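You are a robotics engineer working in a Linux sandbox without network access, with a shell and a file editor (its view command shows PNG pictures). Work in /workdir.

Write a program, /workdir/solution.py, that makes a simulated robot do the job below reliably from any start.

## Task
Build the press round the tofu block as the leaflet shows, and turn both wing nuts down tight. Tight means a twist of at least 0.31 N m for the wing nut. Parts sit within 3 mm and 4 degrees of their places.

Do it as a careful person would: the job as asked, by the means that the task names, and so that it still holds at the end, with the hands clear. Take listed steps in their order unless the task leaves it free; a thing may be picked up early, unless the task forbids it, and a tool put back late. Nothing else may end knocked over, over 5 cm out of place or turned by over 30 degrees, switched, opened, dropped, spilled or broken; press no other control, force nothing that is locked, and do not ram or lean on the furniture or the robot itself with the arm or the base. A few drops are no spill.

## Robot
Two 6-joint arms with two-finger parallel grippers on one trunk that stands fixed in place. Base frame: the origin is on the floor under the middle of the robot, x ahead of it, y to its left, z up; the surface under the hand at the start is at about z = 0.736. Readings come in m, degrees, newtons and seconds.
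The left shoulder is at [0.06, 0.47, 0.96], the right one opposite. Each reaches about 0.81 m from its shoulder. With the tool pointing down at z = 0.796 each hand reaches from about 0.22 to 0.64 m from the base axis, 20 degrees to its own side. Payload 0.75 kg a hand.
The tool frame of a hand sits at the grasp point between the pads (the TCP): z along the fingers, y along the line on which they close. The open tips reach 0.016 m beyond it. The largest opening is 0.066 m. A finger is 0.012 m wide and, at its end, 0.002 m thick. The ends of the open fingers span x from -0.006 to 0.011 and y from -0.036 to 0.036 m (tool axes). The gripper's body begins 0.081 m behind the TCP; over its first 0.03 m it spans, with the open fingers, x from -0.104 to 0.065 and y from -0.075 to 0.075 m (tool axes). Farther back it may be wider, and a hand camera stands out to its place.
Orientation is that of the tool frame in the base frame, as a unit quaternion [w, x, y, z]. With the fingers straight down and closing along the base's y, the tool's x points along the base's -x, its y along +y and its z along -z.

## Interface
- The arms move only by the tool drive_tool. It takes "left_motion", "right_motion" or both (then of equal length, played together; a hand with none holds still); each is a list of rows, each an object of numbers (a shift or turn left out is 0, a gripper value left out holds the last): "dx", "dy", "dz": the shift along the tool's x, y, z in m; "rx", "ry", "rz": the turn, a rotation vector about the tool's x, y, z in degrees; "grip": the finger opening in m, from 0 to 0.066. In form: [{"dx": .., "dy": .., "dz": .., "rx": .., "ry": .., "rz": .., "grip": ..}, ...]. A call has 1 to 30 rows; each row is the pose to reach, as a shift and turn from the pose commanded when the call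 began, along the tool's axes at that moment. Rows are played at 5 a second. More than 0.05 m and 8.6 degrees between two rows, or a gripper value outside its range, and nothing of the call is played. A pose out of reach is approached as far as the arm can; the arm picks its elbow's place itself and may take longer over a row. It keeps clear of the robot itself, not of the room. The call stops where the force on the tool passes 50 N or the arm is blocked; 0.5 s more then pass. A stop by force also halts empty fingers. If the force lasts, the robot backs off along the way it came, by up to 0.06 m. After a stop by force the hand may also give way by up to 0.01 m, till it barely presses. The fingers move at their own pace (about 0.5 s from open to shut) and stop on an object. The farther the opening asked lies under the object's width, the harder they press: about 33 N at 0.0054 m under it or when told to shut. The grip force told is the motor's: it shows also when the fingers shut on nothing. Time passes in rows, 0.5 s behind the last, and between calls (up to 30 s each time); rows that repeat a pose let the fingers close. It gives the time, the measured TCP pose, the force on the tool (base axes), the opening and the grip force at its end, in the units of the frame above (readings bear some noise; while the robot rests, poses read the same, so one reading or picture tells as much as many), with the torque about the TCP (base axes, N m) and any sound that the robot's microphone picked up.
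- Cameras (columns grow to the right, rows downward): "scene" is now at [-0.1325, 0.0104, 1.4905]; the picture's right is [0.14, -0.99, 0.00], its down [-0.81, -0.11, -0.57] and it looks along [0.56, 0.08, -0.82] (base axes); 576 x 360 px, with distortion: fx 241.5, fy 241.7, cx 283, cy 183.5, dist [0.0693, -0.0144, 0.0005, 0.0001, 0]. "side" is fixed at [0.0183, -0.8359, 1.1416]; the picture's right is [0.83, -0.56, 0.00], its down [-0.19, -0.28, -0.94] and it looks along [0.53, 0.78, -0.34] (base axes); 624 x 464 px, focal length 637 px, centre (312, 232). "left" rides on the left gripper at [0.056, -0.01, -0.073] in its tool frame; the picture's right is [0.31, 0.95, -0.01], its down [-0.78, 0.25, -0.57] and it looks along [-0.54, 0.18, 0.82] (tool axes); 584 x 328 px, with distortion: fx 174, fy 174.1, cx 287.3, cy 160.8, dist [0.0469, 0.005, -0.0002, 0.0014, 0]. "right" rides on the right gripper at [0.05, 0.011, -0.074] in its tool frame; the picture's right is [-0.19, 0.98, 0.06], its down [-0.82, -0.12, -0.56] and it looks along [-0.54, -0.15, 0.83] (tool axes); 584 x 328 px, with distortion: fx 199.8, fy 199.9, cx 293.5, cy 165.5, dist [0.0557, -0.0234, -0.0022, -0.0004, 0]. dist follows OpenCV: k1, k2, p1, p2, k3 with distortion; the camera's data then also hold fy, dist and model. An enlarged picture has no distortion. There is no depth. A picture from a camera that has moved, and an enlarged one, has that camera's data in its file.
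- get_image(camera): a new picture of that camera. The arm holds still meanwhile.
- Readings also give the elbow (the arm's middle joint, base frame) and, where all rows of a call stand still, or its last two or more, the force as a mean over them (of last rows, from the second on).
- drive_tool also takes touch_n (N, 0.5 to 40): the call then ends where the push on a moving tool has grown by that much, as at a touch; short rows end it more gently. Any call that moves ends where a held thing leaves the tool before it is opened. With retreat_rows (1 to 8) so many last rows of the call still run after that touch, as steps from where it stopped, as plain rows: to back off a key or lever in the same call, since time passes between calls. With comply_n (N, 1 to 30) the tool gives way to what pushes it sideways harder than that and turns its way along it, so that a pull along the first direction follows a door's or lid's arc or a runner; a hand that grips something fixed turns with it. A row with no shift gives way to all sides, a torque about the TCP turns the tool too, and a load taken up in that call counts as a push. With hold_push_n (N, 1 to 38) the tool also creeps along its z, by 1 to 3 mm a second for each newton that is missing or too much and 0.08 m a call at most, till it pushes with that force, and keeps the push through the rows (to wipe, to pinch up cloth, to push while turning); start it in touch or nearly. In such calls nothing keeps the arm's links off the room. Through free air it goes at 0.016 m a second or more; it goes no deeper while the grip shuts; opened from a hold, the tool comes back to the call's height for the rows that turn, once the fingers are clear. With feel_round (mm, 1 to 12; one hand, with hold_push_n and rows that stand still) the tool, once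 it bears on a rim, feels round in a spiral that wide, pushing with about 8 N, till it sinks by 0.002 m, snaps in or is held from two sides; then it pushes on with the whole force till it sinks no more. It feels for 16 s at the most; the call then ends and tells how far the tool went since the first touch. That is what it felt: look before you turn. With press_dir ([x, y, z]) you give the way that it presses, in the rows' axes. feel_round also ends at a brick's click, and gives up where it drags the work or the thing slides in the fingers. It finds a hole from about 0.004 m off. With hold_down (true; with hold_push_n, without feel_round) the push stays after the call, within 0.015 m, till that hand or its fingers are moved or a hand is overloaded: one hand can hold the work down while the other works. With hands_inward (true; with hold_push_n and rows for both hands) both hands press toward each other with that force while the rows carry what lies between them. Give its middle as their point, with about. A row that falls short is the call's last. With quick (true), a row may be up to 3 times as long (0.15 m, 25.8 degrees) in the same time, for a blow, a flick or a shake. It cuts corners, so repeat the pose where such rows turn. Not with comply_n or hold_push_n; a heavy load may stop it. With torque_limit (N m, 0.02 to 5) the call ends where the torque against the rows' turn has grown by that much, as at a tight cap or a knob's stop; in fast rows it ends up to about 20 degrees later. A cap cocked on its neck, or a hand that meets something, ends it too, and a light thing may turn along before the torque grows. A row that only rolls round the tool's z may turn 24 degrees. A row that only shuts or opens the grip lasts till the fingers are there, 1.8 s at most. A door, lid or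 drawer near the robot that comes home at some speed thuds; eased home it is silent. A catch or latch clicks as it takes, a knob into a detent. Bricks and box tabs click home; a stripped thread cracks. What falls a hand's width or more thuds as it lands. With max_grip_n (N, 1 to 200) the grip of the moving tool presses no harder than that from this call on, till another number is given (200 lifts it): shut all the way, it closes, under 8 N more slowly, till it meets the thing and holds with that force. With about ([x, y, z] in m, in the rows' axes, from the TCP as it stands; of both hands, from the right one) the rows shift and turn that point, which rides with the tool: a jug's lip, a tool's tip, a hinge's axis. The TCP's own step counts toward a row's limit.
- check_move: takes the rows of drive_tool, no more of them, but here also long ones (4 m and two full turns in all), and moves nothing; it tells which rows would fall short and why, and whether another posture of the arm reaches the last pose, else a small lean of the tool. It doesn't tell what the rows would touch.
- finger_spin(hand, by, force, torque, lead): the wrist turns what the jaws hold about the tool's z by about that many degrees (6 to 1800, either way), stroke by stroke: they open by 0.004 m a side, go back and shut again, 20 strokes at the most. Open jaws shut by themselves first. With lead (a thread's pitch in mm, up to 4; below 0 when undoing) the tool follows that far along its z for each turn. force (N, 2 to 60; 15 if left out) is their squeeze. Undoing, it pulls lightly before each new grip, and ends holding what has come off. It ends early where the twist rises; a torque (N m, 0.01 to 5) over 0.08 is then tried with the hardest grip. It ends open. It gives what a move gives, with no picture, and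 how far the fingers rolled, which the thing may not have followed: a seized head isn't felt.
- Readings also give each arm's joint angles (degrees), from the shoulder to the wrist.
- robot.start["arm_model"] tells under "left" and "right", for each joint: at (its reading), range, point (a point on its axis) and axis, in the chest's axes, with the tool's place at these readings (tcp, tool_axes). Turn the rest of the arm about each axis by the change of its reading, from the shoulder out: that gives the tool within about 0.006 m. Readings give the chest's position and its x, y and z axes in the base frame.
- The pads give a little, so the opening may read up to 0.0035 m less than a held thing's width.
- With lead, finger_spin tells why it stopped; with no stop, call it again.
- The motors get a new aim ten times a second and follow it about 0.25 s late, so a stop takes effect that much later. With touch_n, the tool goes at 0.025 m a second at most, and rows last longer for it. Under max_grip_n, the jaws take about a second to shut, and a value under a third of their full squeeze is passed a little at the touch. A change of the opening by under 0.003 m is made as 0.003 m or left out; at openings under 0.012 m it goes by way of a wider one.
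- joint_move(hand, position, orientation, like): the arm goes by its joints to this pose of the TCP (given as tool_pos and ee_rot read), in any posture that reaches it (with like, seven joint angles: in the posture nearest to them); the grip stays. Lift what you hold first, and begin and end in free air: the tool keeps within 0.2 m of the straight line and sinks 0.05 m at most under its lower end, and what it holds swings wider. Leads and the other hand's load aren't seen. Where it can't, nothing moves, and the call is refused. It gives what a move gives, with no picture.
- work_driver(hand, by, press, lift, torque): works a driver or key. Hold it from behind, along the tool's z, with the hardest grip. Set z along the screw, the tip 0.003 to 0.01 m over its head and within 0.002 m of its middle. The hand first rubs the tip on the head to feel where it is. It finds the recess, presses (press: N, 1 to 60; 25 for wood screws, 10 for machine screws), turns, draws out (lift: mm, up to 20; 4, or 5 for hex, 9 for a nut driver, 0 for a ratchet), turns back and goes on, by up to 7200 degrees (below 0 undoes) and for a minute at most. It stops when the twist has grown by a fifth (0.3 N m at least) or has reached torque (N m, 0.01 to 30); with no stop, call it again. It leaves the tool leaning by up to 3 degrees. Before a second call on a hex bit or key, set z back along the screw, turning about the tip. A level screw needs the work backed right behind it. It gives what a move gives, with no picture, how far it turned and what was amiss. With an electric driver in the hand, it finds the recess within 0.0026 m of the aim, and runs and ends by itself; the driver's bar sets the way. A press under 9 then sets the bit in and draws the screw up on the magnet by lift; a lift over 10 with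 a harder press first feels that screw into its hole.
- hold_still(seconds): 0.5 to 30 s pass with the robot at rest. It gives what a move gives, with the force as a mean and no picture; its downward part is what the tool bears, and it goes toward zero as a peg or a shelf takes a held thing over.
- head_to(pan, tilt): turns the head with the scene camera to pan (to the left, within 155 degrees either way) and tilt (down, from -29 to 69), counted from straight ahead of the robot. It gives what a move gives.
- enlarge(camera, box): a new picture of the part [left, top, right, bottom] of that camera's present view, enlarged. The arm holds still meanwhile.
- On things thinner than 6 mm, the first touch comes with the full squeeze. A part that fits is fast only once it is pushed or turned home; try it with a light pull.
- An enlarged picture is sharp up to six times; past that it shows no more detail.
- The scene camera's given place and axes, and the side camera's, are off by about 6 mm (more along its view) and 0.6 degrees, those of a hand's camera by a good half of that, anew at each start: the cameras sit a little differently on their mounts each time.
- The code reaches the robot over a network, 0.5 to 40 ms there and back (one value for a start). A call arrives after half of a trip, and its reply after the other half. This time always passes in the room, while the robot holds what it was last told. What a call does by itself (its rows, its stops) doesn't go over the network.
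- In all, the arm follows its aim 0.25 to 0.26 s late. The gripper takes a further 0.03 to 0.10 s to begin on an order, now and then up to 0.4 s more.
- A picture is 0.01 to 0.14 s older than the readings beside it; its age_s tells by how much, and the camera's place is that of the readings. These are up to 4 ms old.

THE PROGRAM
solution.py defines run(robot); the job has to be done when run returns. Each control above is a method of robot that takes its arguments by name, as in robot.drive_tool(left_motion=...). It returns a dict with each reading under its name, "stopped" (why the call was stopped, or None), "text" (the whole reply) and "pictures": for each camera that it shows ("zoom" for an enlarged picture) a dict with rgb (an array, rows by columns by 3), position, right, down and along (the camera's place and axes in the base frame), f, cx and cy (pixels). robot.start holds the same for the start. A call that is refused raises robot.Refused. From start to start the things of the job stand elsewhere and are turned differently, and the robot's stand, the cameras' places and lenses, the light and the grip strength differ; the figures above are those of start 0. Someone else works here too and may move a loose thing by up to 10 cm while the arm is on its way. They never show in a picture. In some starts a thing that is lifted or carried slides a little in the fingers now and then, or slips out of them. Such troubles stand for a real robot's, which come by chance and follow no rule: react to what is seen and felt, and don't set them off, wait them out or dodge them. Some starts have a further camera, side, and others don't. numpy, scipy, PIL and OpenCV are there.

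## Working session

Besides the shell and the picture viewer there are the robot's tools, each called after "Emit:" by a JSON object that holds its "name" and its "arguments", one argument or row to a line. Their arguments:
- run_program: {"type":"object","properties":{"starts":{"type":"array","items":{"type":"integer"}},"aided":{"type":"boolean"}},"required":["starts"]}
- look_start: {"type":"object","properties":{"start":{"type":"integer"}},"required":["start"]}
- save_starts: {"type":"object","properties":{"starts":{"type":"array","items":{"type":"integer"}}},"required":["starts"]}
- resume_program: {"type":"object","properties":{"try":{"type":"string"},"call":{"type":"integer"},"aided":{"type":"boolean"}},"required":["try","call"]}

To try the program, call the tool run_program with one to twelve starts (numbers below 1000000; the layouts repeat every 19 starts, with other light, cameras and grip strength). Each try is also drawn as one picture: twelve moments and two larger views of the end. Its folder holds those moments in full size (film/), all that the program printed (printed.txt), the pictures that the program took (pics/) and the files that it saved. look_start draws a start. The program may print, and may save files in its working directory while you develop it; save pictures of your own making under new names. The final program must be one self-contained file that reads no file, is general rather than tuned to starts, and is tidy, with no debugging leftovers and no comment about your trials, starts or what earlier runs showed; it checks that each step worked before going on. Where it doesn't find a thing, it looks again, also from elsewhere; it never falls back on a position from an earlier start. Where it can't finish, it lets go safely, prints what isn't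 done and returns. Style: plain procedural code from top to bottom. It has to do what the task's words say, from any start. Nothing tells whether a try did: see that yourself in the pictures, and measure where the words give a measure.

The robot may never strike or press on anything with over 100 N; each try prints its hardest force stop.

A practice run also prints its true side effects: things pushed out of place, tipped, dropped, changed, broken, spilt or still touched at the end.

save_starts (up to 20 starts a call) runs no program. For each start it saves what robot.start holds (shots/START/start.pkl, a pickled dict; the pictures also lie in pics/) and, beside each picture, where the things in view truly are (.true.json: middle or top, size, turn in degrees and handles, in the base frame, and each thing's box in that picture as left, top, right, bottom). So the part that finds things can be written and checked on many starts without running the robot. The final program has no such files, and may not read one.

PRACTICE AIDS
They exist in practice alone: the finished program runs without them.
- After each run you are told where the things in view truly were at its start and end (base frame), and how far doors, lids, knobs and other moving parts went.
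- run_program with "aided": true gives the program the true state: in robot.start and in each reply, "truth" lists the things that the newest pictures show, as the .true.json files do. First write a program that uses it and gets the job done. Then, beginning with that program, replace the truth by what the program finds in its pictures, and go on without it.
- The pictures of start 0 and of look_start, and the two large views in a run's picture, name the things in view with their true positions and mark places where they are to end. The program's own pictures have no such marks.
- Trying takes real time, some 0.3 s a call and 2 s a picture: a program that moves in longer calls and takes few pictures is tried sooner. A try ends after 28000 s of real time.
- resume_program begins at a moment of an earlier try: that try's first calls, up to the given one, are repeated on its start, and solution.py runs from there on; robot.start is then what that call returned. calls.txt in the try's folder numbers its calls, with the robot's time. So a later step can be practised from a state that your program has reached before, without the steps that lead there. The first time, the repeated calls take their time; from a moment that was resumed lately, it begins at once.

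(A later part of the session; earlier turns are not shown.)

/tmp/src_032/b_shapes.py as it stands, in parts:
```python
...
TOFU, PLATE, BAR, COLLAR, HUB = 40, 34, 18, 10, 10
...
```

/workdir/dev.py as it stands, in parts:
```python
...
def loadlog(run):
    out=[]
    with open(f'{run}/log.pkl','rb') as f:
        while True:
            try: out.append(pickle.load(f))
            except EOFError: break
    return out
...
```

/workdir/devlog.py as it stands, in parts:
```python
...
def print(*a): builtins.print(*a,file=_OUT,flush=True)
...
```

Emit:
{"name": "run_program", "arguments": {
  "starts": [58,95,96,97,101,102,117,118,119,122],
  "aided": true
}}

```text
start 58: the program ran to its end; ended at 2705 s after 2159 calls; force stops 0; side effects: none; picture: runs/034_start58/film.png
truly, at the start (base frame, m): press base middle [0.482, -0.063, 0.823], turned -101.0 degrees; tofu block middle [0.67, -0.082, 0.774], turned 102.0 degrees; narrow side board middle [0.451, 0.187, 0.759], turned -87.0 degrees; narrow side board middle [0.527, 0.252, 0.759], turned -100.0 degrees; wide end board middle [0.526, -0.24, 0.77], turned 2.0 degrees; wide end board middle [0.466, -0.296, 0.77], turned -13.0 degrees; wide side board middle [0.583, 0.189, 0.77], turned -97.0 degrees; wide side board middle [0.638, 0.149, 0.77], turned -90.0 degrees; narrow end board middle [0.516, -0.34, 0.759], turned 10.0 degrees; narrow end board middle [0.614, -0.387, 0.759], turned -6.0 degrees; pressing plate middle [0.646, -0.292, 0.766], turned -105.0 degrees; cross bar middle [0.721, 0.155, 0.758], turned -95.0 degrees; press collar middle [0.642, 0.281, 0.753], turned -95.0 degrees; press collar middle [0.728, 0.327, 0.753], turned -49.0 degrees; wing nut middle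 [0.702, -0.362, 0.759], turned -64.0 degrees; wing nut middle [0.614, -0.439, 0.759], turned -96.0 degrees
truly, at the end (base frame, m): press base middle [0.345, -0.033, 0.823], turned -90.0 degrees; tofu block middle [0.344, -0.035, 0.797], turned 91.0 degrees; narrow side board middle [0.382, -0.032, 0.783], turned -90.0 degrees; narrow side board middle [0.307, -0.033, 0.783], turned -90.0 degrees; wide end board middle [0.345, -0.105, 0.793], turned -180.0 degrees; wide end board middle [0.344, 0.04, 0.793], turned 0.0 degrees; wide side board middle [0.382, -0.032, 0.815], turned -90.0 degrees; wide side board middle [0.306, -0.033, 0.815], turned -90.0 degrees; narrow end board middle [0.344, 0.04, 0.826], turned 0.0 degrees; narrow end board middle [0.345, -0.106, 0.826], turned 0.0 degrees; pressing plate middle [0.346, -0.035, 0.836], turned -90.0 degrees; cross bar middle [0.346, -0.035, 0.864], turned -90.0 degrees; press collar middle [0.345, 0.077, 0.881], turned -120.0 degrees; press collar middle [0.346, -0.145, 0.878], turned -128.0 degrees; wing nut middle [0.344, 0.078, 0.897], turned 136.0 degrees; wing nut middle [0.345, -0.145, 0.894], turned 64.0 degrees
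   TRUE yaw -90.0 t !(2.0 -1.0 -1.0 1) ns 1.1 ns 0.7 we 0.4 we 1.3 ws 1.3 ws 1.3 ne 1.3 ne 0.8 p !(2.0 1.0 -2.2 0) b !(2.0 1.0 -2.8 0) c 1.1 c !(0.9 1.0 -3.2 -0) n 1.0 n !(0.9 0.0 -3.0 0)
built 15 real 3888 Trouble: the narrow end sits badly in the fingers. Not done: the tofu is 4 mm off its place.

start 95: the program ran to its end; ended at 2701 s after 2191 calls; force stops 0; side effects: none; picture: runs/034_start95/film.png
truly, at the start (base frame, m): press base middle [0.459, -0.061, 0.808], turned -88.0 degrees; tofu block middle [0.627, -0.06, 0.761], turned 99.0 degrees; narrow side board middle [0.411, 0.181, 0.747], turned -97.0 degrees; narrow side board middle [0.48, 0.214, 0.747], turned -110.0 degrees; wide end board middle [0.433, -0.247, 0.757], turned 7.0 degrees; wide end board middle [0.39, -0.29, 0.757], turned -25.0 degrees; wide side board middle [0.57, 0.168, 0.757], turned -94.0 degrees; wide side board middle [0.616, 0.169, 0.757], turned -90.0 degrees; narrow end board middle [0.426, -0.342, 0.747], turned 5.0 degrees; narrow end board middle [0.474, -0.399, 0.747], turned -6.0 degrees; pressing plate middle [0.624, -0.236, 0.754], turned -63.0 degrees; cross bar middle [0.69, 0.232, 0.746], turned -107.0 degrees; press collar middle [0.517, 0.362, 0.742], turned -59.0 degrees; press collar middle [0.544, 0.313, 0.742], turned -84.0 degrees; wing nut middle [0.487, -0.465, 0.747], turned -88.0 degrees; wing nut middle [0.627, -0.422, 0.747], turned -55.0 degrees
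truly, at the end (base frame, m): press base middle [0.354, -0.041, 0.808], turned -92.0 degrees; tofu block middle [0.352, -0.042, 0.783], turned 88.0 degrees; narrow side board middle [0.317, -0.041, 0.769], turned 88.0 degrees; narrow side board middle [0.39, -0.043, 0.769], turned 88.0 degrees; wide end board middle [0.352, -0.111, 0.78], turned 178.0 degrees; wide end board middle [0.356, 0.028, 0.78], turned -2.0 degrees; wide side board middle [0.39, -0.042, 0.8], turned -92.0 degrees; wide side board middle [0.318, -0.04, 0.8], turned -92.0 degrees; narrow end board middle [0.356, 0.028, 0.811], turned 178.0 degrees; narrow end board middle [0.352, -0.111, 0.811], turned -2.0 degrees; pressing plate middle [0.355, -0.043, 0.821], turned -92.0 degrees; cross bar middle [0.354, -0.043, 0.848], turned -92.0 degrees; press collar middle [0.358, 0.064, 0.864], turned -108.0 degrees; press collar middle [0.351, -0.148, 0.861], turned -63.0 degrees; wing nut middle [0.35, -0.148, 0.876], turned 156.0 degrees; wing nut middle [0.357, 0.065, 0.879], turned -69.0 degrees
   TRUE yaw -92.0 t !(1.1 -2.0 -0.8 0) ns 1.9 ns 0.9 we 1.2 we 0.5 ws 0.8 ws 0.8 ne 0.4 ne 1.1 p !(2.0 1.1 -1.0 0) b !(2.0 0.1 -2.0 0) c 1.2 c !(1.0 0.7 -2.5 0) n 2.1 n 1.4
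built 15 real 4063 Trouble: stopped in row 6 (left hand): the held thing left the tool; t The press is built and both nuts are tight.

start 96: the program ran to its end; ended at 2328 s after 1605 calls; force stops 0; side effects: none; picture: runs/034_start96/film.png
truly, at the start (base frame, m): press base middle [0.482, -0.063, 0.823], turned -101.0 degrees; tofu block middle [0.67, -0.082, 0.774], turned 102.0 degrees; narrow side board middle [0.451, 0.187, 0.759], turned -87.0 degrees; narrow side board middle [0.527, 0.252, 0.759], turned -100.0 degrees; wide end board middle [0.526, -0.24, 0.77], turned 2.0 degrees; wide end board middle [0.466, -0.296, 0.77], turned -13.0 degrees; wide side board middle [0.583, 0.189, 0.77], turned -97.0 degrees; wide side board middle [0.638, 0.149, 0.77], turned -90.0 degrees; narrow end board middle [0.516, -0.34, 0.759], turned 10.0 degrees; narrow end board middle [0.614, -0.387, 0.759], turned -6.0 degrees; pressing plate middle [0.646, -0.292, 0.766], turned -105.0 degrees; cross bar middle [0.721, 0.155, 0.758], turned -95.0 degrees; press collar middle [0.642, 0.281, 0.753], turned -95.0 degrees; press collar middle [0.728, 0.327, 0.753], turned -49.0 degrees; wing nut middle [0.702, -0.362, 0.759], turned -64.0 degrees; wing nut middle [0.614, -0.439, 0.759], turned -96.0 degrees
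truly, at the end (base frame, m): press base middle [0.344, -0.028, 0.823], turned -94.0 degrees; tofu block middle [0.343, -0.028, 0.797], turned 86.0 degrees; narrow side board middle [0.307, -0.025, 0.783], turned -94.0 degrees; narrow side board middle [0.382, -0.03, 0.783], turned 86.0 degrees; wide end board middle [0.339, -0.1, 0.793], turned 176.0 degrees; wide end board middle [0.349, 0.045, 0.793], turned 176.0 degrees; wide side board middle [0.382, -0.03, 0.815], turned -94.0 degrees; wide side board middle [0.307, -0.025, 0.815], turned -94.0 degrees; narrow end board middle [0.35, 0.045, 0.826], turned 176.0 degrees; narrow end board middle [0.339, -0.1, 0.826], turned 176.0 degrees; pressing plate middle [0.344, -0.029, 0.836], turned -94.0 degrees; cross bar middle [0.344, -0.029, 0.864], turned 86.0 degrees; press collar middle [0.353, 0.082, 0.879], turned -4.0 degrees; press collar middle [0.336, -0.139, 0.88], turned -160.0 degrees; wing nut middle [0.353, 0.083, 0.895], turned -131.0 degrees; wing nut middle [0.336, -0.139, 0.896], turned 117.0 degrees
   TRUE yaw -94.0 t 1.5 ns 0.6 ns 0.9 we 0.4 we 0.7 ws 0.8 ws 1.0 ne 1.1 ne 0.4 p 1.8 b !(1.0 0.1 -2.3 0) c !(1.1 1.3 -1.7 -0) c 1.8 n 2.0 n 1.6
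built 15 real 2978 Trouble: the narrow side sits badly in the fingers. Trouble: the bar is not where it was. Not done: the tofu is 4 mm off its place.

start 97: the program ran to its end; ended at 2427 s after 1939 calls; force stops 0; side effects: none; picture: runs/034_start97/film.png
truly, at the start (base frame, m): press base middle [0.456, -0.023, 0.799], turned -90.0 degrees; tofu block middle [0.61, -0.089, 0.756], turned 83.0 degrees; narrow side board middle [0.397, 0.241, 0.743], turned -80.0 degrees; narrow side board middle [0.499, 0.255, 0.743], turned -100.0 degrees; wide end board middle [0.379, -0.238, 0.752], turned -19.0 degrees; wide end board middle [0.491, -0.262, 0.752], turned 12.0 degrees; wide side board middle [0.57, 0.228, 0.752], turned -77.0 degrees; wide side board middle [0.633, 0.193, 0.752], turned -93.0 degrees; narrow end board middle [0.497, -0.348, 0.743], turned -9.0 degrees; narrow end board middle [0.37, -0.39, 0.743], turned 21.0 degrees; pressing plate middle [0.618, -0.271, 0.749], turned -92.0 degrees; cross bar middle [0.667, 0.14, 0.742], turned -96.0 degrees; press collar middle [0.486, 0.398, 0.738], turned -73.0 degrees; press collar middle [0.675, 0.36, 0.738], turned -86.0 degrees; wing nut middle [0.47, -0.447, 0.743], turned -65.0 degrees; wing nut middle [0.753, -0.348, 0.743], turned -31.0 degrees
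truly, at the end (base frame, m): press base middle [0.352, -0.028, 0.799], turned -95.0 degrees; tofu block middle [0.352, -0.029, 0.777], turned 85.0 degrees; narrow side board middle [0.385, -0.031, 0.764], turned 86.0 degrees; narrow side board middle [0.318, -0.026, 0.764], turned -94.0 degrees; wide end board middle [0.347, -0.093, 0.773], turned -4.0 degrees; wide end board middle [0.357, 0.036, 0.773], turned 176.0 degrees; wide side board middle [0.319, -0.026, 0.793], turned -94.0 degrees; wide side board middle [0.386, -0.031, 0.793], turned -94.0 degrees; narrow end board middle [0.357, 0.036, 0.802], turned -5.0 degrees; narrow end board middle [0.347, -0.093, 0.802], turned -5.0 degrees; pressing plate middle [0.351, -0.029, 0.813], turned -94.0 degrees; cross bar middle [0.351, -0.028, 0.838], turned -95.0 degrees; press collar middle [0.359, 0.07, 0.851], turned -100.0 degrees; press collar middle [0.343, -0.127, 0.852], turned -141.0 degrees; wing nut middle [0.344, -0.127, 0.867], turned 179.0 degrees; wing nut middle [0.36, 0.07, 0.865], turned 59.0 degrees
   TRUE yaw -95.0 t 1.0 ns 0.3 ns 1.2 we 1.0 we 0.7 ws 1.1 ws 0.6 ne 0.7 ne 1.1 p 1.5 b 1.5 c 1.8 c 0.7 n 1.1 n 1.4
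built 15 real 3394 Trouble: the bar has been moved. Trouble: the fingers missed a nut's wings. The press is built and both nuts are tight.

start 101: the program ran to its end; ended at 2720 s after 2255 calls; force stops 0; side effects: none; picture: runs/034_start101/film.png
truly, at the start (base frame, m): press base middle [0.492, -0.068, 0.813], turned -80.0 degrees; tofu block middle [0.644, -0.077, 0.768], turned 92.0 degrees; narrow side board middle [0.442, 0.191, 0.754], turned -94.0 degrees; narrow side board middle [0.483, 0.218, 0.754], turned -99.0 degrees; wide end board middle [0.514, -0.218, 0.764], turned 3.0 degrees; wide end board middle [0.474, -0.263, 0.764], turned -23.0 degrees; wide side board middle [0.57, 0.241, 0.764], turned -98.0 degrees; wide side board middle [0.63, 0.201, 0.764], turned -87.0 degrees; narrow end board middle [0.511, -0.34, 0.754], turned -13.0 degrees; narrow end board middle [0.5, -0.404, 0.754], turned -3.0 degrees; pressing plate middle [0.638, -0.274, 0.761], turned -71.0 degrees; cross bar middle [0.699, 0.21, 0.753], turned -80.0 degrees; press collar middle [0.499, 0.366, 0.749], turned -82.0 degrees; press collar middle [0.57, 0.376, 0.749], turned -82.0 degrees; wing nut middle [0.647, -0.468, 0.754], turned -97.0 degrees; wing nut middle [0.575, -0.435, 0.754], turned -98.0 degrees
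truly, at the end (base frame, m): press base middle [0.348, -0.023, 0.813], turned -91.0 degrees; tofu block middle [0.349, -0.023, 0.789], turned 88.0 degrees; narrow side board middle [0.382, -0.025, 0.776], turned -92.0 degrees; narrow side board middle [0.313, -0.023, 0.776], turned -92.0 degrees; wide end board middle [0.349, 0.043, 0.786], turned -1.0 degrees; wide end board middle [0.345, -0.091, 0.786], turned -2.0 degrees; wide side board middle [0.382, -0.025, 0.806], turned -92.0 degrees; wide side board middle [0.312, -0.023, 0.806], turned -92.0 degrees; narrow end board middle [0.349, 0.043, 0.816], turned -2.0 degrees; narrow end board middle [0.345, -0.091, 0.816], turned -2.0 degrees; pressing plate middle [0.348, -0.025, 0.826], turned 88.0 degrees; cross bar middle [0.348, -0.024, 0.852], turned -91.0 degrees; press collar middle [0.351, 0.079, 0.867], turned -65.0 degrees; press collar middle [0.346, -0.126, 0.865], turned -47.0 degrees; wing nut middle [0.35, 0.079, 0.882], turned 100.0 degrees; wing nut middle [0.346, -0.126, 0.88], turned 109.0 degrees
   TRUE yaw -91.0 t 1.0 ns 1.5 ns 0.8 we 0.8 we 2.2 ws 1.6 ws 1.3 ne 0.8 ne 2.2 p 2.1 b 1.9 c 1.4 c 1.6 n 0.8 n !(0.4 -0.2 -2.5 -0)
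built 15 real 4176 Trouble: stopped in row 9 (right hand): the held thing left the tool;  Trouble: the collar is not where it was. The press is built and both nuts are tight.

start 102: the program ran to its end; ended at 2609 s after 1870 calls; force stops 0; side effects: none; picture: runs/034_start102/film.png
truly, at the start (base frame, m): press base middle [0.473, -0.073, 0.821], turned -100.0 degrees; tofu block middle [0.612, -0.112, 0.774], turned 95.0 degrees; narrow side board middle [0.437, 0.186, 0.76], turned -99.0 degrees; narrow side board middle [0.495, 0.2, 0.76], turned -97.0 degrees; wide end board middle [0.421, -0.241, 0.77], turned 6.0 degrees; wide end board middle [0.402, -0.306, 0.77], turned 1.0 degrees; wide side board middle [0.592, 0.159, 0.77], turned -87.0 degrees; wide side board middle [0.641, 0.218, 0.77], turned -103.0 degrees; narrow end board middle [0.526, -0.349, 0.76], turned -6.0 degrees; narrow end board middle [0.473, -0.385, 0.76], turned -18.0 degrees; pressing plate middle [0.634, -0.302, 0.767], turned -76.0 degrees; cross bar middle [0.701, 0.199, 0.759], turned -99.0 degrees; press collar middle [0.472, 0.353, 0.755], turned -101.0 degrees; press collar middle [0.57, 0.356, 0.755], turned -139.0 degrees; wing nut middle [0.587, -0.478, 0.76], turned -12.0 degrees; wing nut middle [0.644, -0.466, 0.76], turned -103.0 degrees
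truly, at the end (base frame, m): press base middle [0.352, -0.033, 0.821], turned -94.0 degrees; tofu block middle [0.352, -0.035, 0.796], turned 86.0 degrees; narrow side board middle [0.316, -0.032, 0.782], turned 86.0 degrees; narrow side board middle [0.388, -0.037, 0.782], turned 86.0 degrees; wide end board middle [0.356, 0.035, 0.793], turned 176.0 degrees; wide end board middle [0.347, -0.104, 0.793], turned 176.0 degrees; wide side board middle [0.387, -0.037, 0.814], turned -94.0 degrees; wide side board middle [0.315, -0.032, 0.814], turned -94.0 degrees; narrow end board middle [0.356, 0.035, 0.824], turned -4.0 degrees; narrow end board middle [0.347, -0.104, 0.824], turned -4.0 degrees; pressing plate middle [0.35, -0.034, 0.833], turned 86.0 degrees; cross bar middle [0.351, -0.032, 0.86], turned -94.0 degrees; press collar middle [0.359, 0.073, 0.874], turned -147.0 degrees; press collar middle [0.343, -0.139, 0.875], turned 6.0 degrees; wing nut middle [0.344, -0.14, 0.89], turned 17.0 degrees; wing nut middle [0.36, 0.073, 0.89], turned 81.0 degrees
   TRUE yaw -94.0 t 2.2 ns 1.5 ns 1.5 we 1.5 we 1.8 ws 1.9 ws 1.8 ne 1.7 ne 1.9 p !(1.1 -1.9 -1.4 0) b 2.1 c !(0.5 -0.4 -2.3 -0) c !(-0.4 -1.6 -2.3 -0) n 1.8 n !(0.4 0.6 -2.6 0)
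built 15 real 3428 Trouble: the collar does not go into its place. Not done: the plate is 3 mm off its place.

start 117: the program ran to its end; ended at 2132 s after 1459 calls; force stops 0; side effects: none; picture: runs/034_start117/film.png
truly, at the start (base frame, m): press base middle [0.497, 0.027, 0.818], turned -94.0 degrees; tofu block middle [0.661, 0.044, 0.772], turned -98.0 degrees; narrow side board middle [0.38, 0.29, 0.758], turned -133.0 degrees; narrow side board middle [0.496, 0.26, 0.758], turned -65.0 degrees; wide end board middle [0.472, -0.18, 0.768], turned 16.0 degrees; wide end board middle [0.542, -0.22, 0.768], turned 3.0 degrees; wide side board middle [0.551, 0.288, 0.768], turned -78.0 degrees; wide side board middle [0.599, 0.251, 0.768], turned -86.0 degrees; narrow end board middle [0.521, -0.27, 0.758], turned 18.0 degrees; narrow end board middle [0.445, -0.324, 0.758], turned -7.0 degrees; pressing plate middle [0.708, -0.196, 0.765], turned -101.0 degrees; cross bar middle [0.687, 0.328, 0.757], turned -98.0 degrees; press collar middle [0.531, 0.491, 0.753], turned -78.0 degrees; press collar middle [0.447, 0.453, 0.753], turned -108.0 degrees; wing nut middle [0.562, -0.353, 0.758], turned -30.0 degrees; wing nut middle [0.69, -0.345, 0.758], turned -39.0 degrees
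truly, at the end (base frame, m): press base middle [0.355, -0.027, 0.818], turned -93.0 degrees; tofu block middle [0.355, -0.027, 0.795], turned -93.0 degrees; narrow side board middle [0.319, -0.026, 0.78], turned -92.0 degrees; narrow side board middle [0.391, -0.029, 0.78], turned 88.0 degrees; wide end board middle [0.358, 0.042, 0.791], turned -2.0 degrees; wide end board middle [0.352, -0.096, 0.791], turned 178.0 degrees; wide side board middle [0.319, -0.026, 0.811], turned 88.0 degrees; wide side board middle [0.39, -0.029, 0.811], turned -92.0 degrees; narrow end board middle [0.358, 0.042, 0.821], turned -3.0 degrees; narrow end board middle [0.352, -0.096, 0.821], turned -3.0 degrees; pressing plate middle [0.355, -0.028, 0.833], turned -93.0 degrees; cross bar middle [0.354, -0.026, 0.859], turned -93.0 degrees; press collar middle [0.36, 0.078, 0.874], turned -100.0 degrees; press collar middle [0.35, -0.132, 0.874], turned -121.0 degrees; wing nut middle [0.349, -0.133, 0.889], turned 119.0 degrees; wing nut middle [0.36, 0.079, 0.889], turned 124.0 degrees
   TRUE yaw -93.0 t 0.7 ns 1.1 ns 0.8 we 0.9 we 0.9 ws 0.9 ws 0.9 ne 0.9 ne 0.9 p 1.3 b 1.6 c 0.8 c 1.4 n 0.7 n 0.8
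built 15 real 2536 Trouble: the narrow end is not where it was. The press is built and both nuts are tight.

start 118: the program ran to its end; ended at 4560 s after 4328 calls; force stops 0; side effects: none; picture: runs/034_start118/film.png
truly, at the start (base frame, m): press base middle [0.491, -0.061, 0.813], turned -93.0 degrees; tofu block middle [0.642, -0.031, 0.765], turned 88.0 degrees; narrow side board middle [0.466, 0.24, 0.751], turned -112.0 degrees; narrow side board middle [0.513, 0.211, 0.751], turned -95.0 degrees; wide end board middle [0.564, -0.236, 0.761], turned 4.0 degrees; wide end board middle [0.568, -0.28, 0.761], turned 6.0 degrees; wide side board middle [0.568, 0.262, 0.761], turned -84.0 degrees; wide side board middle [0.631, 0.193, 0.761], turned -78.0 degrees; narrow end board middle [0.552, -0.323, 0.751], turned -2.0 degrees; narrow end board middle [0.489, -0.382, 0.751], turned -48.0 degrees; pressing plate middle [0.738, -0.262, 0.758], turned -89.0 degrees; cross bar middle [0.687, 0.246, 0.75], turned -89.0 degrees; press collar middle [0.643, 0.396, 0.745], turned -65.0 degrees; press collar middle [0.485, 0.42, 0.745], turned -80.0 degrees; wing nut middle [0.57, -0.41, 0.751], turned -38.0 degrees; wing nut middle [0.671, -0.285, 0.751], turned -39.0 degrees
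truly, at the end (base frame, m): press base middle [0.354, -0.03, 0.813], turned -94.0 degrees; tofu block middle [0.354, -0.03, 0.788], turned 87.0 degrees; narrow side board middle [0.391, -0.032, 0.774], turned -93.0 degrees; narrow side board middle [0.317, -0.028, 0.774], turned -93.0 degrees; wide end board middle [0.35, -0.101, 0.784], turned 177.0 degrees; wide end board middle [0.358, 0.04, 0.784], turned -3.0 degrees; wide side board middle [0.317, -0.028, 0.805], turned -93.0 degrees; wide side board middle [0.391, -0.032, 0.805], turned -93.0 degrees; narrow end board middle [0.358, 0.041, 0.816], turned -3.0 degrees; narrow end board middle [0.351, -0.1, 0.816], turned -3.0 degrees; pressing plate middle [0.354, -0.029, 0.826], turned -93.0 degrees; cross bar middle [0.354, -0.03, 0.854], turned -94.0 degrees; press collar middle [0.347, -0.137, 0.87], turned -51.0 degrees; press collar middle [0.362, 0.078, 0.867], turned -50.0 degrees; wing nut middle [0.347, -0.138, 0.886], turned 71.0 degrees; wing nut middle [0.361, 0.079, 0.883], turned -4.0 degrees
   TRUE yaw -94.0 t 0.4 ns 0.8 ns 0.8 we 1.1 we 1.0 ws 0.7 ws 0.7 ne 1.4 ne 2.1 p 1.8 b 2.2 c 1.5 c 2.2 n 0.6 n !(-0.8 -0.6 -2.7 0)
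built 15 real 8772 Trouble: the wide end does not go into its place. Trouble: the nuts don't get tight. Not done: the tofu is 15 mm off its place.

start 119: the program ran to its end; ended at 2208 s after 1499 calls; force stops 0; side effects: none; picture: runs/034_start119/film.png
truly, at the start (base frame, m): press base middle [0.457, -0.027, 0.807], turned -102.0 degrees; tofu block middle [0.629, -0.054, 0.761], turned 79.0 degrees; narrow side board middle [0.449, 0.251, 0.748], turned -90.0 degrees; narrow side board middle [0.5, 0.235, 0.748], turned -97.0 degrees; wide end board middle [0.418, -0.238, 0.758], turned 8.0 degrees; wide end board middle [0.562, -0.21, 0.758], turned 35.0 degrees; wide side board middle [0.564, 0.235, 0.758], turned -93.0 degrees; wide side board middle [0.617, 0.264, 0.758], turned -96.0 degrees; narrow end board middle [0.62, -0.274, 0.748], turned 52.0 degrees; narrow end board middle [0.435, -0.309, 0.748], turned -41.0 degrees; pressing plate middle [0.719, -0.206, 0.755], turned -66.0 degrees; cross bar middle [0.676, 0.197, 0.747], turned -92.0 degrees; press collar middle [0.629, 0.376, 0.742], turned -103.0 degrees; press collar middle [0.526, 0.378, 0.742], turned -56.0 degrees; wing nut middle [0.55, -0.43, 0.748], turned -32.0 degrees; wing nut middle [0.763, -0.367, 0.748], turned -60.0 degrees
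truly, at the end (base frame, m): press base middle [0.356, -0.034, 0.807], turned -90.0 degrees; tofu block middle [0.356, -0.035, 0.784], turned 90.0 degrees; narrow side board middle [0.321, -0.035, 0.77], turned 90.0 degrees; narrow side board middle [0.392, -0.035, 0.77], turned 90.0 degrees; wide end board middle [0.356, 0.033, 0.78], turned 0.0 degrees; wide end board middle [0.357, -0.102, 0.78], turned 180.0 degrees; wide side board middle [0.321, -0.035, 0.8], turned -90.0 degrees; wide side board middle [0.392, -0.035, 0.8], turned -90.0 degrees; narrow end board middle [0.357, -0.102, 0.81], turned 180.0 degrees; narrow end board middle [0.357, 0.034, 0.81], turned -180.0 degrees; pressing plate middle [0.356, -0.035, 0.821], turned -90.0 degrees; cross bar middle [0.356, -0.033, 0.848], turned -89.0 degrees; press collar middle [0.356, -0.138, 0.862], turned -106.0 degrees; press collar middle [0.355, 0.07, 0.862], turned 13.0 degrees; wing nut middle [0.356, -0.139, 0.877], turned -174.0 degrees; wing nut middle [0.356, 0.07, 0.877], turned -180.0 degrees
   TRUE yaw -90.0 t 1.3 ns 1.3 ns 1.6 we 1.0 we 1.3 ws 1.2 ws 1.3 ne 1.1 ne 1.1 p 1.1 b 1.0 c 0.9 c 1.3 n 1.3 n 0.8
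built 15 real 2584 The press is built and both nuts are tight.

start 122: the program ran to its end; ended at 2057 s after 1442 calls; force stops 0; side effects: none; picture: runs/034_start122/film.png
truly, at the start (base frame, m): press base middle [0.545, -0.009, 0.8], turned -105.0 degrees; tofu block middle [0.671, -0.09, 0.755], turned -92.0 degrees; narrow side board middle [0.426, 0.132, 0.741], turned -86.0 degrees; narrow side board middle [0.527, 0.234, 0.741], turned -97.0 degrees; wide end board middle [0.505, -0.188, 0.751], turned 21.0 degrees; wide end board middle [0.496, -0.27, 0.751], turned 41.0 degrees; wide side board middle [0.581, 0.231, 0.751], turned -101.0 degrees; wide side board middle [0.636, 0.224, 0.751], turned -90.0 degrees; narrow end board middle [0.509, -0.355, 0.741], turned -15.0 degrees; narrow end board middle [0.551, -0.439, 0.741], turned -6.0 degrees; pressing plate middle [0.676, -0.277, 0.748], turned -48.0 degrees; cross bar middle [0.702, 0.211, 0.74], turned -84.0 degrees; press collar middle [0.571, 0.357, 0.736], turned -44.0 degrees; press collar middle [0.524, 0.392, 0.736], turned -72.0 degrees; wing nut middle [0.727, -0.431, 0.741], turned -76.0 degrees; wing nut middle [0.655, -0.441, 0.741], turned -82.0 degrees
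truly, at the end (base frame, m): press base middle [0.35, -0.029, 0.8], turned -92.0 degrees; tofu block middle [0.351, -0.03, 0.777], turned -92.0 degrees; narrow side board middle [0.314, -0.028, 0.763], turned 88.0 degrees; narrow side board middle [0.384, -0.031, 0.763], turned -92.0 degrees; wide end board middle [0.352, 0.038, 0.773], turned -3.0 degrees; wide end board middle [0.347, -0.097, 0.773], turned 177.0 degrees; wide side board middle [0.315, -0.027, 0.793], turned -92.0 degrees; wide side board middle [0.385, -0.031, 0.793], turned -92.0 degrees; narrow end board middle [0.347, -0.097, 0.803], turned -3.0 degrees; narrow end board middle [0.352, 0.038, 0.803], turned -3.0 degrees; pressing plate middle [0.35, -0.029, 0.814], turned 89.0 degrees; cross bar middle [0.349, -0.03, 0.84], turned -92.0 degrees; press collar middle [0.353, 0.074, 0.854], turned -42.0 degrees; press collar middle [0.346, -0.132, 0.854], turned 9.0 degrees; wing nut middle [0.353, 0.074, 0.869], turned -117.0 degrees; wing nut middle [0.346, -0.132, 0.869], turned -112.0 degrees
   TRUE yaw -92.0 t 1.4 ns 1.4 ns 1.0 we 0.3 we 1.2 ws 0.8 ws 0.8 ne 1.2 ne 0.3 p 0.0 b 1.4 c 0.6 c 0.4 n 0.6 n 0.4
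built 15 real 2558 The press is built and both nuts are tight.
```

```bash
cd /workdir && export PYTHONPATH=$PYTHONPATH:/workdir; cat > pe.py <<'E'
# pe.py glob : strokes after the twirl phase
import sys,glob,re
for d in sorted(glob.glob('runs/'+sys.argv[1])):
    out=[]; tag=''
    for l in open(d+'/out.txt'):
        w=l.split()
        if l.startswith('  STROKE'):
            a,b=[float(x.strip('*')) for x in w[2:4]]; tag='' if 'twirl' in l else '%.1f/%+.1f/%d'%((a+b)/2,a-b,int(w[6])-int(w[5]))+('a' if '*' not in w[3] else 'b' if '*' not in w[2] else '')
        elif 'STOP' in l and out: tag+='!'
        elif 'WIND' in l: n=len(w)-3; tw=w[-1].split(':')[-1]
        elif 'PUSHED' in l: tag='P'+w[1][0]+w[2]+':'+tw
        elif l.startswith('Trouble') and out: out.append('TROUBLE')
        elif l.startswith('  PLATE') and (tag or not out): out.append(tag+('(%.1f,%.1f)'%(float(w[4]),float(w[5])) if tag[:1]!='P' else ''))
    print(d[14:],*out)
E
python pe.py '034*' | cut -c1-760; grep -h WIND runs/034_start58/out.txt | awk '{printf "%s %s",$2,$3; for(i=4;i<=NF;i+=6)printf " %s",$i; print " "$NF}' | head -12
```

```text
101 (-0.7,-0.8) 1.6/+0.6/173a(-1.1,-0.2) 1.7/+0.7/240a(-0.8,-0.2) 1.5/+0.5/240a(-1.2,-0.1) 1.2/+0.1/240a(-1.6,-0.2) 1.0/-0.3/239a(-1.8,-0.5) 0.8/-0.8/240a(-1.8,-0.3) 0.6/-1.4/239a!(-1.7,-0.1) Pr41:0.32 0.3/-2.0/177!(-2.1,0.2) Pr11:0.57 Pl41:0.21 -0.4/-3.0/207b!(-1.5,-0.9) Pl23:0.07 -0.5/-3.6/231b!(-1.9,-1.2) Pl17:0.09 -0.5/-3.8/249b!(-1.2,0.1) Pl40:0.38 -0.3/-3.1/289b!(-1.1,-0.2) Pl14:0.02 -0.0/-3.6/301b!(-1.7,-1.1) Pl40:0.43 -0.4/-3.1/340b!(-1.6,-0.5) Pl22:0.64 Pr-0:0.59 Pl1:0.59
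102 (-2.2,0.7) 1.5/+0.7/-1(-1.9,1.2) 1.2/+0.8/5(-1.2,1.6) 0.7/+0.6/5(-0.7,2.6) 0.2/+0.4/5(-0.4,3.1) -0.4/+0.1/5!(-0.2,3.7) Pr20:0.14 Pl18:0.05 -1.5/+0.5/0!(0.9,2.6) Pr40:0.44 Pl1:0.63 -1.7/+0.4/-39a!(0.1,3.7) Pr19:0.58 Pl0:0.68 Pr2:0.57
117 (-0.8,-1.3) 1.7/-0.4/-10(-0.8,-0.8) 1.5/-0.4/-3(-0.7,-1.0) 1.0/-0.4/-5(-1.0,-1.2) 0.6/-0.4/-4!(-0.9,-0.7) Pl-0:0.65 Pr-0:0.92 Pl-0:0.65 Pr-0:0.63
118 (0.3,-0.1) 1.6/-0.1/-187b(0.3,0.9) 1.5/-0.2/-248b(0.3,0.8) 1.4/-0.0/-249b(0.2,1.2) 1.1/+0.4/-250b(0.9,0.8) 0.9/+1.0/-250b(1.4,2.0) 0.6/+1.4/-251b(1.6,2.5) 0.2/+2.2/-251b!(1.6,2.5) Pl44:0.38 -0.5/+3.7/-240b!(1.7,2.4) Pl28:0.57 -0.2/+3.2/-209a!(1.9,1.9) Pr40:0.25 -0.7/+3.5/-248a!(2.0,1.8) Pr9:0.14 -0.8/+3.4/-258a!(2.2,1.9) Pr5:0.05 -0.9/+3.4/-256a!(2.2,2.0) Pr8:0.14 -0.9/+3.3/-261a!(1.9,2.1) Pr11:0.11 -0.9/+3.5/-263a!(2.1,1.9) Pr9:0.12 -0.9/+3.6/-262a!(1.8,2.8) Pr9:0.09 -0.8/+3.2/-262a!(1.9,2.0) Pr8:0.05 -0.7/+3.6/-267a!(1.9,2.1) Pr11:0.08 -0.8/+3.3/-265a!(2.1,2.2) Pr8:0.04 -0.8/+3.5/-270a!(1.9,2.4) Pr7:0.13 -0.9/+3.6/-273a!(1.9,2.1) Pr9:0.09 -0.9/+3.2/-274a!(1.7,2.7) Pr8:0.09 -0.8/+3.2/-275a!(1.8,1.9) Pr9:0.09 -0.8/+3.3/-276a!(1.9,1.9) Pr9:0.15 -0
119 (-0.8,-1.3) 1.7/+0.6/179(-1.4,-0.7) 1.4/+0.5/185(-1.2,-0.6) 1.1/+0.3/185a!(-0.7,-1.4) Pr-0:0.59 0.9/-0.1/185b!(-0.5,-1.4) Pl0:0.74 Pr-0:0.69 Pl0:0.68
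122 (-0.1,-0.6) 1.7/+0.2/-1(-0.3,-0.5) 1.6/+0.1/6(0.3,-0.7) 1.1/+0.0/5!(-0.2,-0.9) Pl13:0.09 Pr13:0.12 0.5/+0.1/5!(0.1,-1.1) Pl7:0.57 Pr10:0.65 Pl1:0.78 Pr1:0.65
58 (-0.1,-1.0) 1.8/+1.0/183a(-0.3,-0.9) 1.7/+0.9/243a(-0.5,-0.7) 1.5/+0.5/241a(-0.3,-0.7) 1.2/+0.1/242a(-0.9,-1.2) 0.9/-0.4/242a(-1.5,-0.7) 0.7/-1.0/242a(-1.4,-0.5) 0.3/-1.6/241a(-1.4,-0.7) 0.1/-2.3/241a!(-1.4,-0.5) Pr6:0.65 -0.6/-3.5/303b(-1.0,-0.9) -0.3/-2.9/243b!(-0.8,-0.4) Pl11:0.12 -0.7/-3.6/271b!(-0.7,-0.3) Pl14:0.08 -0.5/-2.8/311b!(-0.6,-0.2) Pl13:0.06 -0.5/-2.5/327b!(-0.7,-0.4) Pl11:0.10 -1.0/-2.7/339b!(-0.9,-0.5) Pl12:0.08 -1.1/-2.9/356b!(-0.7,-0.6) Pl45:0.33 -1.1/-3.2/402b!(-0.6,-0.5) Pl15:0.03 -0.7/-3.7/417b!(-0.7,-0.4) Pl43:0.42 -0.5/-2.6/461b!(-0.7,-0.3) Pl6:0.57 Pr-0:0.71 Pl-0:0.72
95 (-0.7,-1.1) 1.6/+0.4/187a(-1.0,-1.0) 1.6/+0.5/251a(-1.1,-1.0) 1.5/+0.2/249a(-1.1,-1.2) 1.3/-0.0/249a(-1.0,-1.0) 1.0/-0.3/249a(-1.3,-1.2) 0.9/-0.7/248a(-1.4,-1.4) 0.6/-1.3/248a(-1.4,-1.5) 0.3/-1.9/248a!(-1.3,-0.6) Pr41:0.34 -0.2/-2.6/253a!(-1.5,-0.6) Pr31:0.60 0.0/-4.9/222b!(-1.6,-0.5) Pl23:0.05 -0.2/-3.6/245b!(-1.4,-0.6) Pl22:0.15 -0.3/-3.0/268b!(-1.2,-0.7) Pl41:0.39 -0.2/-2.6/310b!(-1.0,-0.4) Pl42:0.40 -0.4/-3.0/354b!(-1.1,-0.4) Pl39:0.45 -0.7/-2.9/391b!(-0.8,-0.7) Pl16:0.60 Pr-1:0.71 Pl2:0.58
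96 (0.2,0.6) 1.8/+1.5/170a(0.0,0.8) 1.7/+1.2/169a(0.2,-0.1) 1.7/+1.3/235a(0.2,-0.1) 1.4/+0.7/234a(0.1,0.1) 1.1/+0.3/233a(-0.5,0.1) 0.8/-0.2/231a!(-0.3,0.1) Pr5:0.68 0.3/-1.3/176b(-1.3,0.3) 0.2/-1.4/117b(-1.4,0.1) -0.0/-1.2/116b(-1.3,0.0) -0.3/-0.9/117b(-1.4,0.1) -0.6/-0.4/117b!(-1.4,0.5) Pl4:0.87 Pr4:0.70 Pl-0:0.68
97 (-0.0,-1.1) 1.6/-0.7/-185b(0.1,-0.5) TROUBLE 1.6/-0.9/-247b(0.0,-0.1) 1.5/-0.6/-248b(0.1,0.1) 1.4/-0.3/-249b(0.1,0.1) 1.1/+0.1/-250b!(-0.0,-0.2) Pl27:0.13 0.6/+1.2/-164b!(-0.0,-0.1) Pl34:-0.03 0.5/+1.8/-128b!(-0.1,-0.5) Pl1:0.59 0.4/+1.9/-129a!(-0.3,-0.1) Pr35:0.08 0.5/+1.5/-166a!(-0.1,0.2) Pr20:0.12 0.2/+1.3/-187a!(-0.2,0.1) Pr12:0.14 0.1/+1.3/-201a!(-0.3,-0.0) Pr18:0.03 0.1/+1.3/-221a!(-0.6,0.0) Pr17:0.12 0.2/+1.4/-240a!(-0.3,-0.0) Pr2:0.60 Pl0:0.61 Pr3:0.60
right t2112 -5.6:0.05 0.4:0.08 6.2:0.10 7.2:0.65
left t2183 -6.9:0.04 -1.1:0.10 4.7:0.14 8.9:0.16 12.1:0.12 12.1:0.12
left t2226 -6.0:0.07 -0.2:0.07 4.5:0.22 8.4:0.11 12.0:0.08
left t2267 -6.2:0.06 0.5:0.12 3.6:0.22 8.1:0.05 12.0:0.06
left t2307 -5.0:0.12 0.6:0.11 4.2:0.10 10.0:0.07 12.1:0.10
left t2356 -6.3:0.05 -0.3:0.13 2.9:0.19 7.2:0.05 12.3:0.08
left t2449 -6.1:0.05 -0.2:0.07 5.6:0.05 10.6:0.27 13.5:0.26 16.7:0.25 19.6:0.27 22.2:0.26 25.2:0.27 28.1:0.29 31.6:0.23 34.7:0.36 37.3:0.31 40.2:0.28 43.5:0.29 45.9:0.33
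left t2496 -6.2:0.03 -0.4:0.13 5.3:0.08 9.4:0.09 11.7:0.03
left t2599 -6.3:0.05 -0.5:0.15 3.7:0.33 7.8:0.06 12.4:0.29 15.4:0.31 18.7:0.31 21.6:0.37 24.6:0.41 27.4:0.32 30.4:0.28 33.5:0.42 36.5:0.42 39.6:0.36 42.5:0.34 45.0:0.42
left t2644 -7.9:0.09 -1.7:0.11 4.1:0.08 8.6:0.32 9.2:0.57
right t2665 -6.1:0.06 -0.1:0.04 1.6:0.71
left t2686 -7.2:0.05 -1.5:0.09 0.9:0.72
```

```bash
cd /workdir && export PYTHONPATH=$PYTHONPATH:/workdir; grep -n "PUSHED" runs/034_start118/out.txt | sed -n 8,10p; a=$(grep -n "PUSHED" runs/034_start118/out.txt | sed -n 8p | cut -d: -f1); b=$(grep -n "PUSHED" runs/034_start118/out.txt | sed -n 9p | cut -d: -f1); sed -n "${a},${b}p" runs/034_start118/out.txt | grep -v centre | cut -c1-330; python - <<E
from dev import loadlog
import re,numpy as np
ls=open('runs/034_start118/out.txt').read().split('\n')[$a-4:$b]
ns=[int(m[1]) for l in ls for m in [re.match(r'\s+\[(\d+)\]',l)] if m]
for n,k,r in loadlog('runs/034_start118'):
    if ns[0]<=r['n']<=ns[-1]:
        if 'time' in r: print(r['n'],n[:5],{a[:5]:(len(b) if isinstance(b,list) else b) for a,b in k.items() if a[0] in'lrtm' and a!='like'},r['right_joint angles'][6],r['right_width'],r['right_gripper_force'],r['right_ft_torque'][2],r['right_tool_pos'])
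        elif k['camera']=='scene': print('   ',[(t['name'][-4:],t['yaw'],t['centre'][2]) for t in r.get('truth',[]) if t['name'] in('wing nut','press base','press collar')])
E
```

```text
1213:   PUSHED right 9 0
1236:   PUSHED right 9 0
1257:   PUSHED right 8 0
   PUSHED right 9 0
  PLATE t2933 plate 0.74/76 1.75 1.72 bar 0.90/340 0.37 1.06
  STROKE t2933 0.87* -2.71 tips 1911 1649
  [2228] STOP drive_tool stopped in row 2 (right hand): the torque grew by the amount asked; the commanded pose is now the measured one
  [2235] look nut m 0.92/227 views 0.94 0.90 0.99 hand [-0.  0. -0. -0. -0.  0.] moved [0.3 0.1 0.1 0.  0.  9.3]
   NUT h 0.97 right base [359.6 -20. ] 88.3
  [2238] look nut m 0.93/200 views 0.92 0.89 0.95 hand [-0. -0.  0.  0. -0. -0.] moved [ 0.   0.2  0.4  0.   0.  -0.5]
   NUT h -2.31 left base [359.6 -19.7] 88.5
  PLATE t2947 plate 0.69/76 1.80 2.78 bar 0.93/350 0.68 1.03
   WIND right t2976 -6.1:0.06 -5.2:0.06 -4.1:0.03 -3.3:0.08 -2.4:-0.01 -1.7:0.07 -0.4:0.06 0.4:0.13 1.3:0.24 1.8:0.26 2.1:0.18 2.6:0.19 3.1:0.18 3.7:0.21 4.2:0.24 4.8:0.28 5.0:0.14 6.0:0.25 7.0:0.20 7.7:0.11 8.4:0.22 9.1:0.21 9.6:0.05 10.4:0.12 11.5:0.15 11.8:0.09
  [2277] look nut m 0.93/208 views 0.94 0.87 0.99 hand [-0. -0. -0. -0. -0. -0.] moved [ 0.2  0.1 -0.1  0.   0.   2.2]
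   NUT h 0.73 right base [359.4 -20. ] 88.4
  [2280] look nut m 0.94/174 views 0.91 0.92 0.98 hand [-0. -0.  0.  0. -0.  0.] moved [-0.2  0.3  0.3  0.   0.   0.4]
   NUT h -2.24 left base [359.3 -19.5] 88.4
   PUSHED right 9 0
    [('base', -92.0, 0.813), ('llar', -47.0, 0.871), ('llar', -47.0, 0.867), (' nut', -108.0, 0.887), (' nut', -40.0, 0.883)]
2220 drive {'right': 1, 'left_': 1} 66.1 0.066 0.1 0.05 [0.3533, -0.1344, 0.8959]
2221 drive {'right': 5} 66.1 0.066 0.2 0.08 [0.3541, -0.1371, 0.8958]
2222 drive {'right': 3} 66.1 0.066 0.0 0.03 [0.3517, -0.135, 0.8961]
2223 drive {'left_': 3} 66.1 0.066 0.0 0.0 [0.3517, -0.135, 0.8961]
2224 drive {'left_': 3} 66.1 0.066 0.1 0.01 [0.3517, -0.135, 0.8961]
2225 drive {'right': 1, 'left_': 1, 'max_g': 200} 66.1 0.055 0.0 0.0 [0.3513, -0.1347, 0.8961]
2226 drive {'right': 4, 'left_': 4, 'max_g': 5} 66.3 0.0436 5.3 0.08 [0.3518, -0.1345, 0.8961]
2227 drive {'right': 1, 'left_': 1, 'max_g': 200} 66.3 0.0429 30.4 0.09 [0.3518, -0.1345, 0.8961]
2228 drive {'right': 11, 'torqu': 0.16} 68.4 0.0429 30.4 -0.28 [0.3519, -0.1345, 0.8961]
2229 joint {} 67.8 0.0429 30.0 -0.11 [0.3519, -0.1345, 0.8961]
2230 joint {} 67.8 0.0429 30.4 0.11 [0.3519, -0.1345, 0.8961]
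2231 drive {'right': 1, 'left_': 1, 'max_g': 200} 68.0 0.0659 0.0 0.02 [0.3509, -0.1353, 0.896]
    [('base', -92.0, 0.813), ('llar', -47.0, 0.871), ('llar', -47.0, 0.867), (' nut', -100.0, 0.887), (' nut', -40.0, 0.883)]
    [('base', -92.0, 0.813), ('llar', -47.0, 0.871), ('llar', -47.0, 0.867), (' nut', -100.0, 0.887), (' nut', -40.0, 0.883)]
    [('base', -92.0, 0.813), ('llar', -47.0, 0.871), ('llar', -47.0, 0.867), (' nut', -99.0, 0.887), (' nut', -40.0, 0.883)]
2239 drive {'right': 4, 'left_': 4} 10.6 0.0659 0.0 -0.1 [0.3512, -0.1349, 0.896]
2240 drive {'right': 3} 10.4 0.0659 0.0 -0.03 [0.3513, -0.1349, 0.8961]
2241 drive {'right': 3} 10.4 0.0659 0.0 -0.03 [0.3521, -0.134, 0.896]
2242 drive {'right': 1, 'left_': 1, 'max_g': 200} 10.4 0.0259 0.1 -0.01 [0.3535, -0.1328, 0.896]
2243 drive {'right': 4, 'left_': 4, 'max_g': 5} 10.4 0.0259 0.0 -0.02 [0.3535, -0.1328, 0.896]
2244 drive {'right': 1, 'left_': 1, 'max_g': 200} 10.4 0.0259 0.0 -0.02 [0.3535, -0.1328, 0.896]
2245 drive {'right': 1} 10.9 0.0259 0.0 0.06 [0.3533, -0.1332, 0.896]
2246 drive {'right': 1} 11.8 0.0259 0.1 0.06 [0.3533, -0.1326, 0.896]
2247 drive {'right': 1} 12.9 0.0259 0.1 0.03 [0.3531, -0.1337, 0.8958]
2248 drive {'right': 1} 13.7 0.0259 0.2 0.08 [0.3532, -0.1334, 0.8958]
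2249 drive {'right': 1} 14.6 0.0248 0.1 -0.01 [0.353, -0.1335, 0.8959]
2250 drive {'right': 1} 15.3 0.0248 0.1 0.07 [0.3532, -0.133, 0.8959]
2251 drive {'right': 1} 16.6 0.0248 0.0 0.06 [0.3532, -0.1337, 0.8963]
2252 drive {'right': 1} 17.3 0.0249 0.2 0.13 [0.3532, -0.1338, 0.8963]
2253 drive {'right': 1} 18.2 0.0249 0.4 0.24 [0.353, -0.1337, 0.8963]
2254 drive {'right': 1} 18.7 0.0249 0.2 0.26 [0.353, -0.1337, 0.8963]
2255 drive {'right': 1} 19.0 0.0249 0.6 0.18 [0.3531, -0.1338, 0.8963]
2256 drive {'right': 1} 19.5 0.0249 0.8 0.19 [0.3531, -0.1338, 0.8963]
2257 drive {'right': 1} 20.0 0.0249 0.3 0.18 [0.3531, -0.1338, 0.8963]
2258 drive {'right': 1} 20.6 0.025 0.8 0.21 [0.3531, -0.1338, 0.8963]
2259 drive {'right': 1} 21.1 0.025 1.0 0.24 [0.3531, -0.1338, 0.8963]
2260 drive {'right': 1} 21.7 0.025 0.4 0.28 [0.3531, -0.1338, 0.8963]
2261 drive {'right': 1} 21.9 0.025 0.8 0.14 [0.3532, -0.1338, 0.8963]
2262 drive {'right': 1} 22.9 0.025 0.8 0.25 [0.3531, -0.1338, 0.8963]
2263 drive {'right': 1} 23.9 0.0251 1.4 0.2 [0.3532, -0.1338, 0.8963]
2264 drive {'right': 1} 24.6 0.0251 0.6 0.11 [0.3532, -0.1339, 0.8963]
2265 drive {'right': 1} 25.2 0.025 0.6 0.22 [0.3532, -0.1339, 0.8963]
2266 drive {'right': 1} 26.0 0.025 0.7 0.21 [0.3531, -0.1339, 0.8963]
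2267 drive {'right': 1} 26.4 0.0249 0.7 0.05 [0.3531, -0.134, 0.8963]
2268 drive {'right': 1} 27.3 0.0249 0.2 0.12 [0.3533, -0.134, 0.8963]
2269 drive {'right': 1} 28.4 0.0249 0.0 0.15 [0.3533, -0.134, 0.8964]
2270 drive {'right': 1} 28.6 0.0249 0.2 0.09 [0.3532, -0.1342, 0.8965]
2271 drive {'right': 1} 24.9 0.0248 0.0 -0.06 [0.3541, -0.1343, 0.8966]
2272 drive {'right': 1, 'left_': 1, 'max_g': 200} 24.4 0.0656 0.1 -0.01 [0.3535, -0.1337, 0.8966]
2273 drive {'right': 2, 'left_': 2} 48.1 0.0656 0.1 0.09 [0.3539, -0.1345, 0.8965]
    [('base', -92.0, 0.813), ('llar', -47.0, 0.871), ('llar', -47.0, 0.867), (' nut', -109.0, 0.887), (' nut', -40.0, 0.883)]
    [('base', -92.0, 0.813), ('llar', -47.0, 0.871), ('llar', -47.0, 0.867), (' nut', -109.0, 0.887), (' nut', -40.0, 0.883)]
    [('base', -92.0, 0.813), ('llar', -47.0, 0.871), ('llar', -47.0, 0.867), (' nut', -109.0, 0.887), (' nut', -40.0, 0.883)]
```

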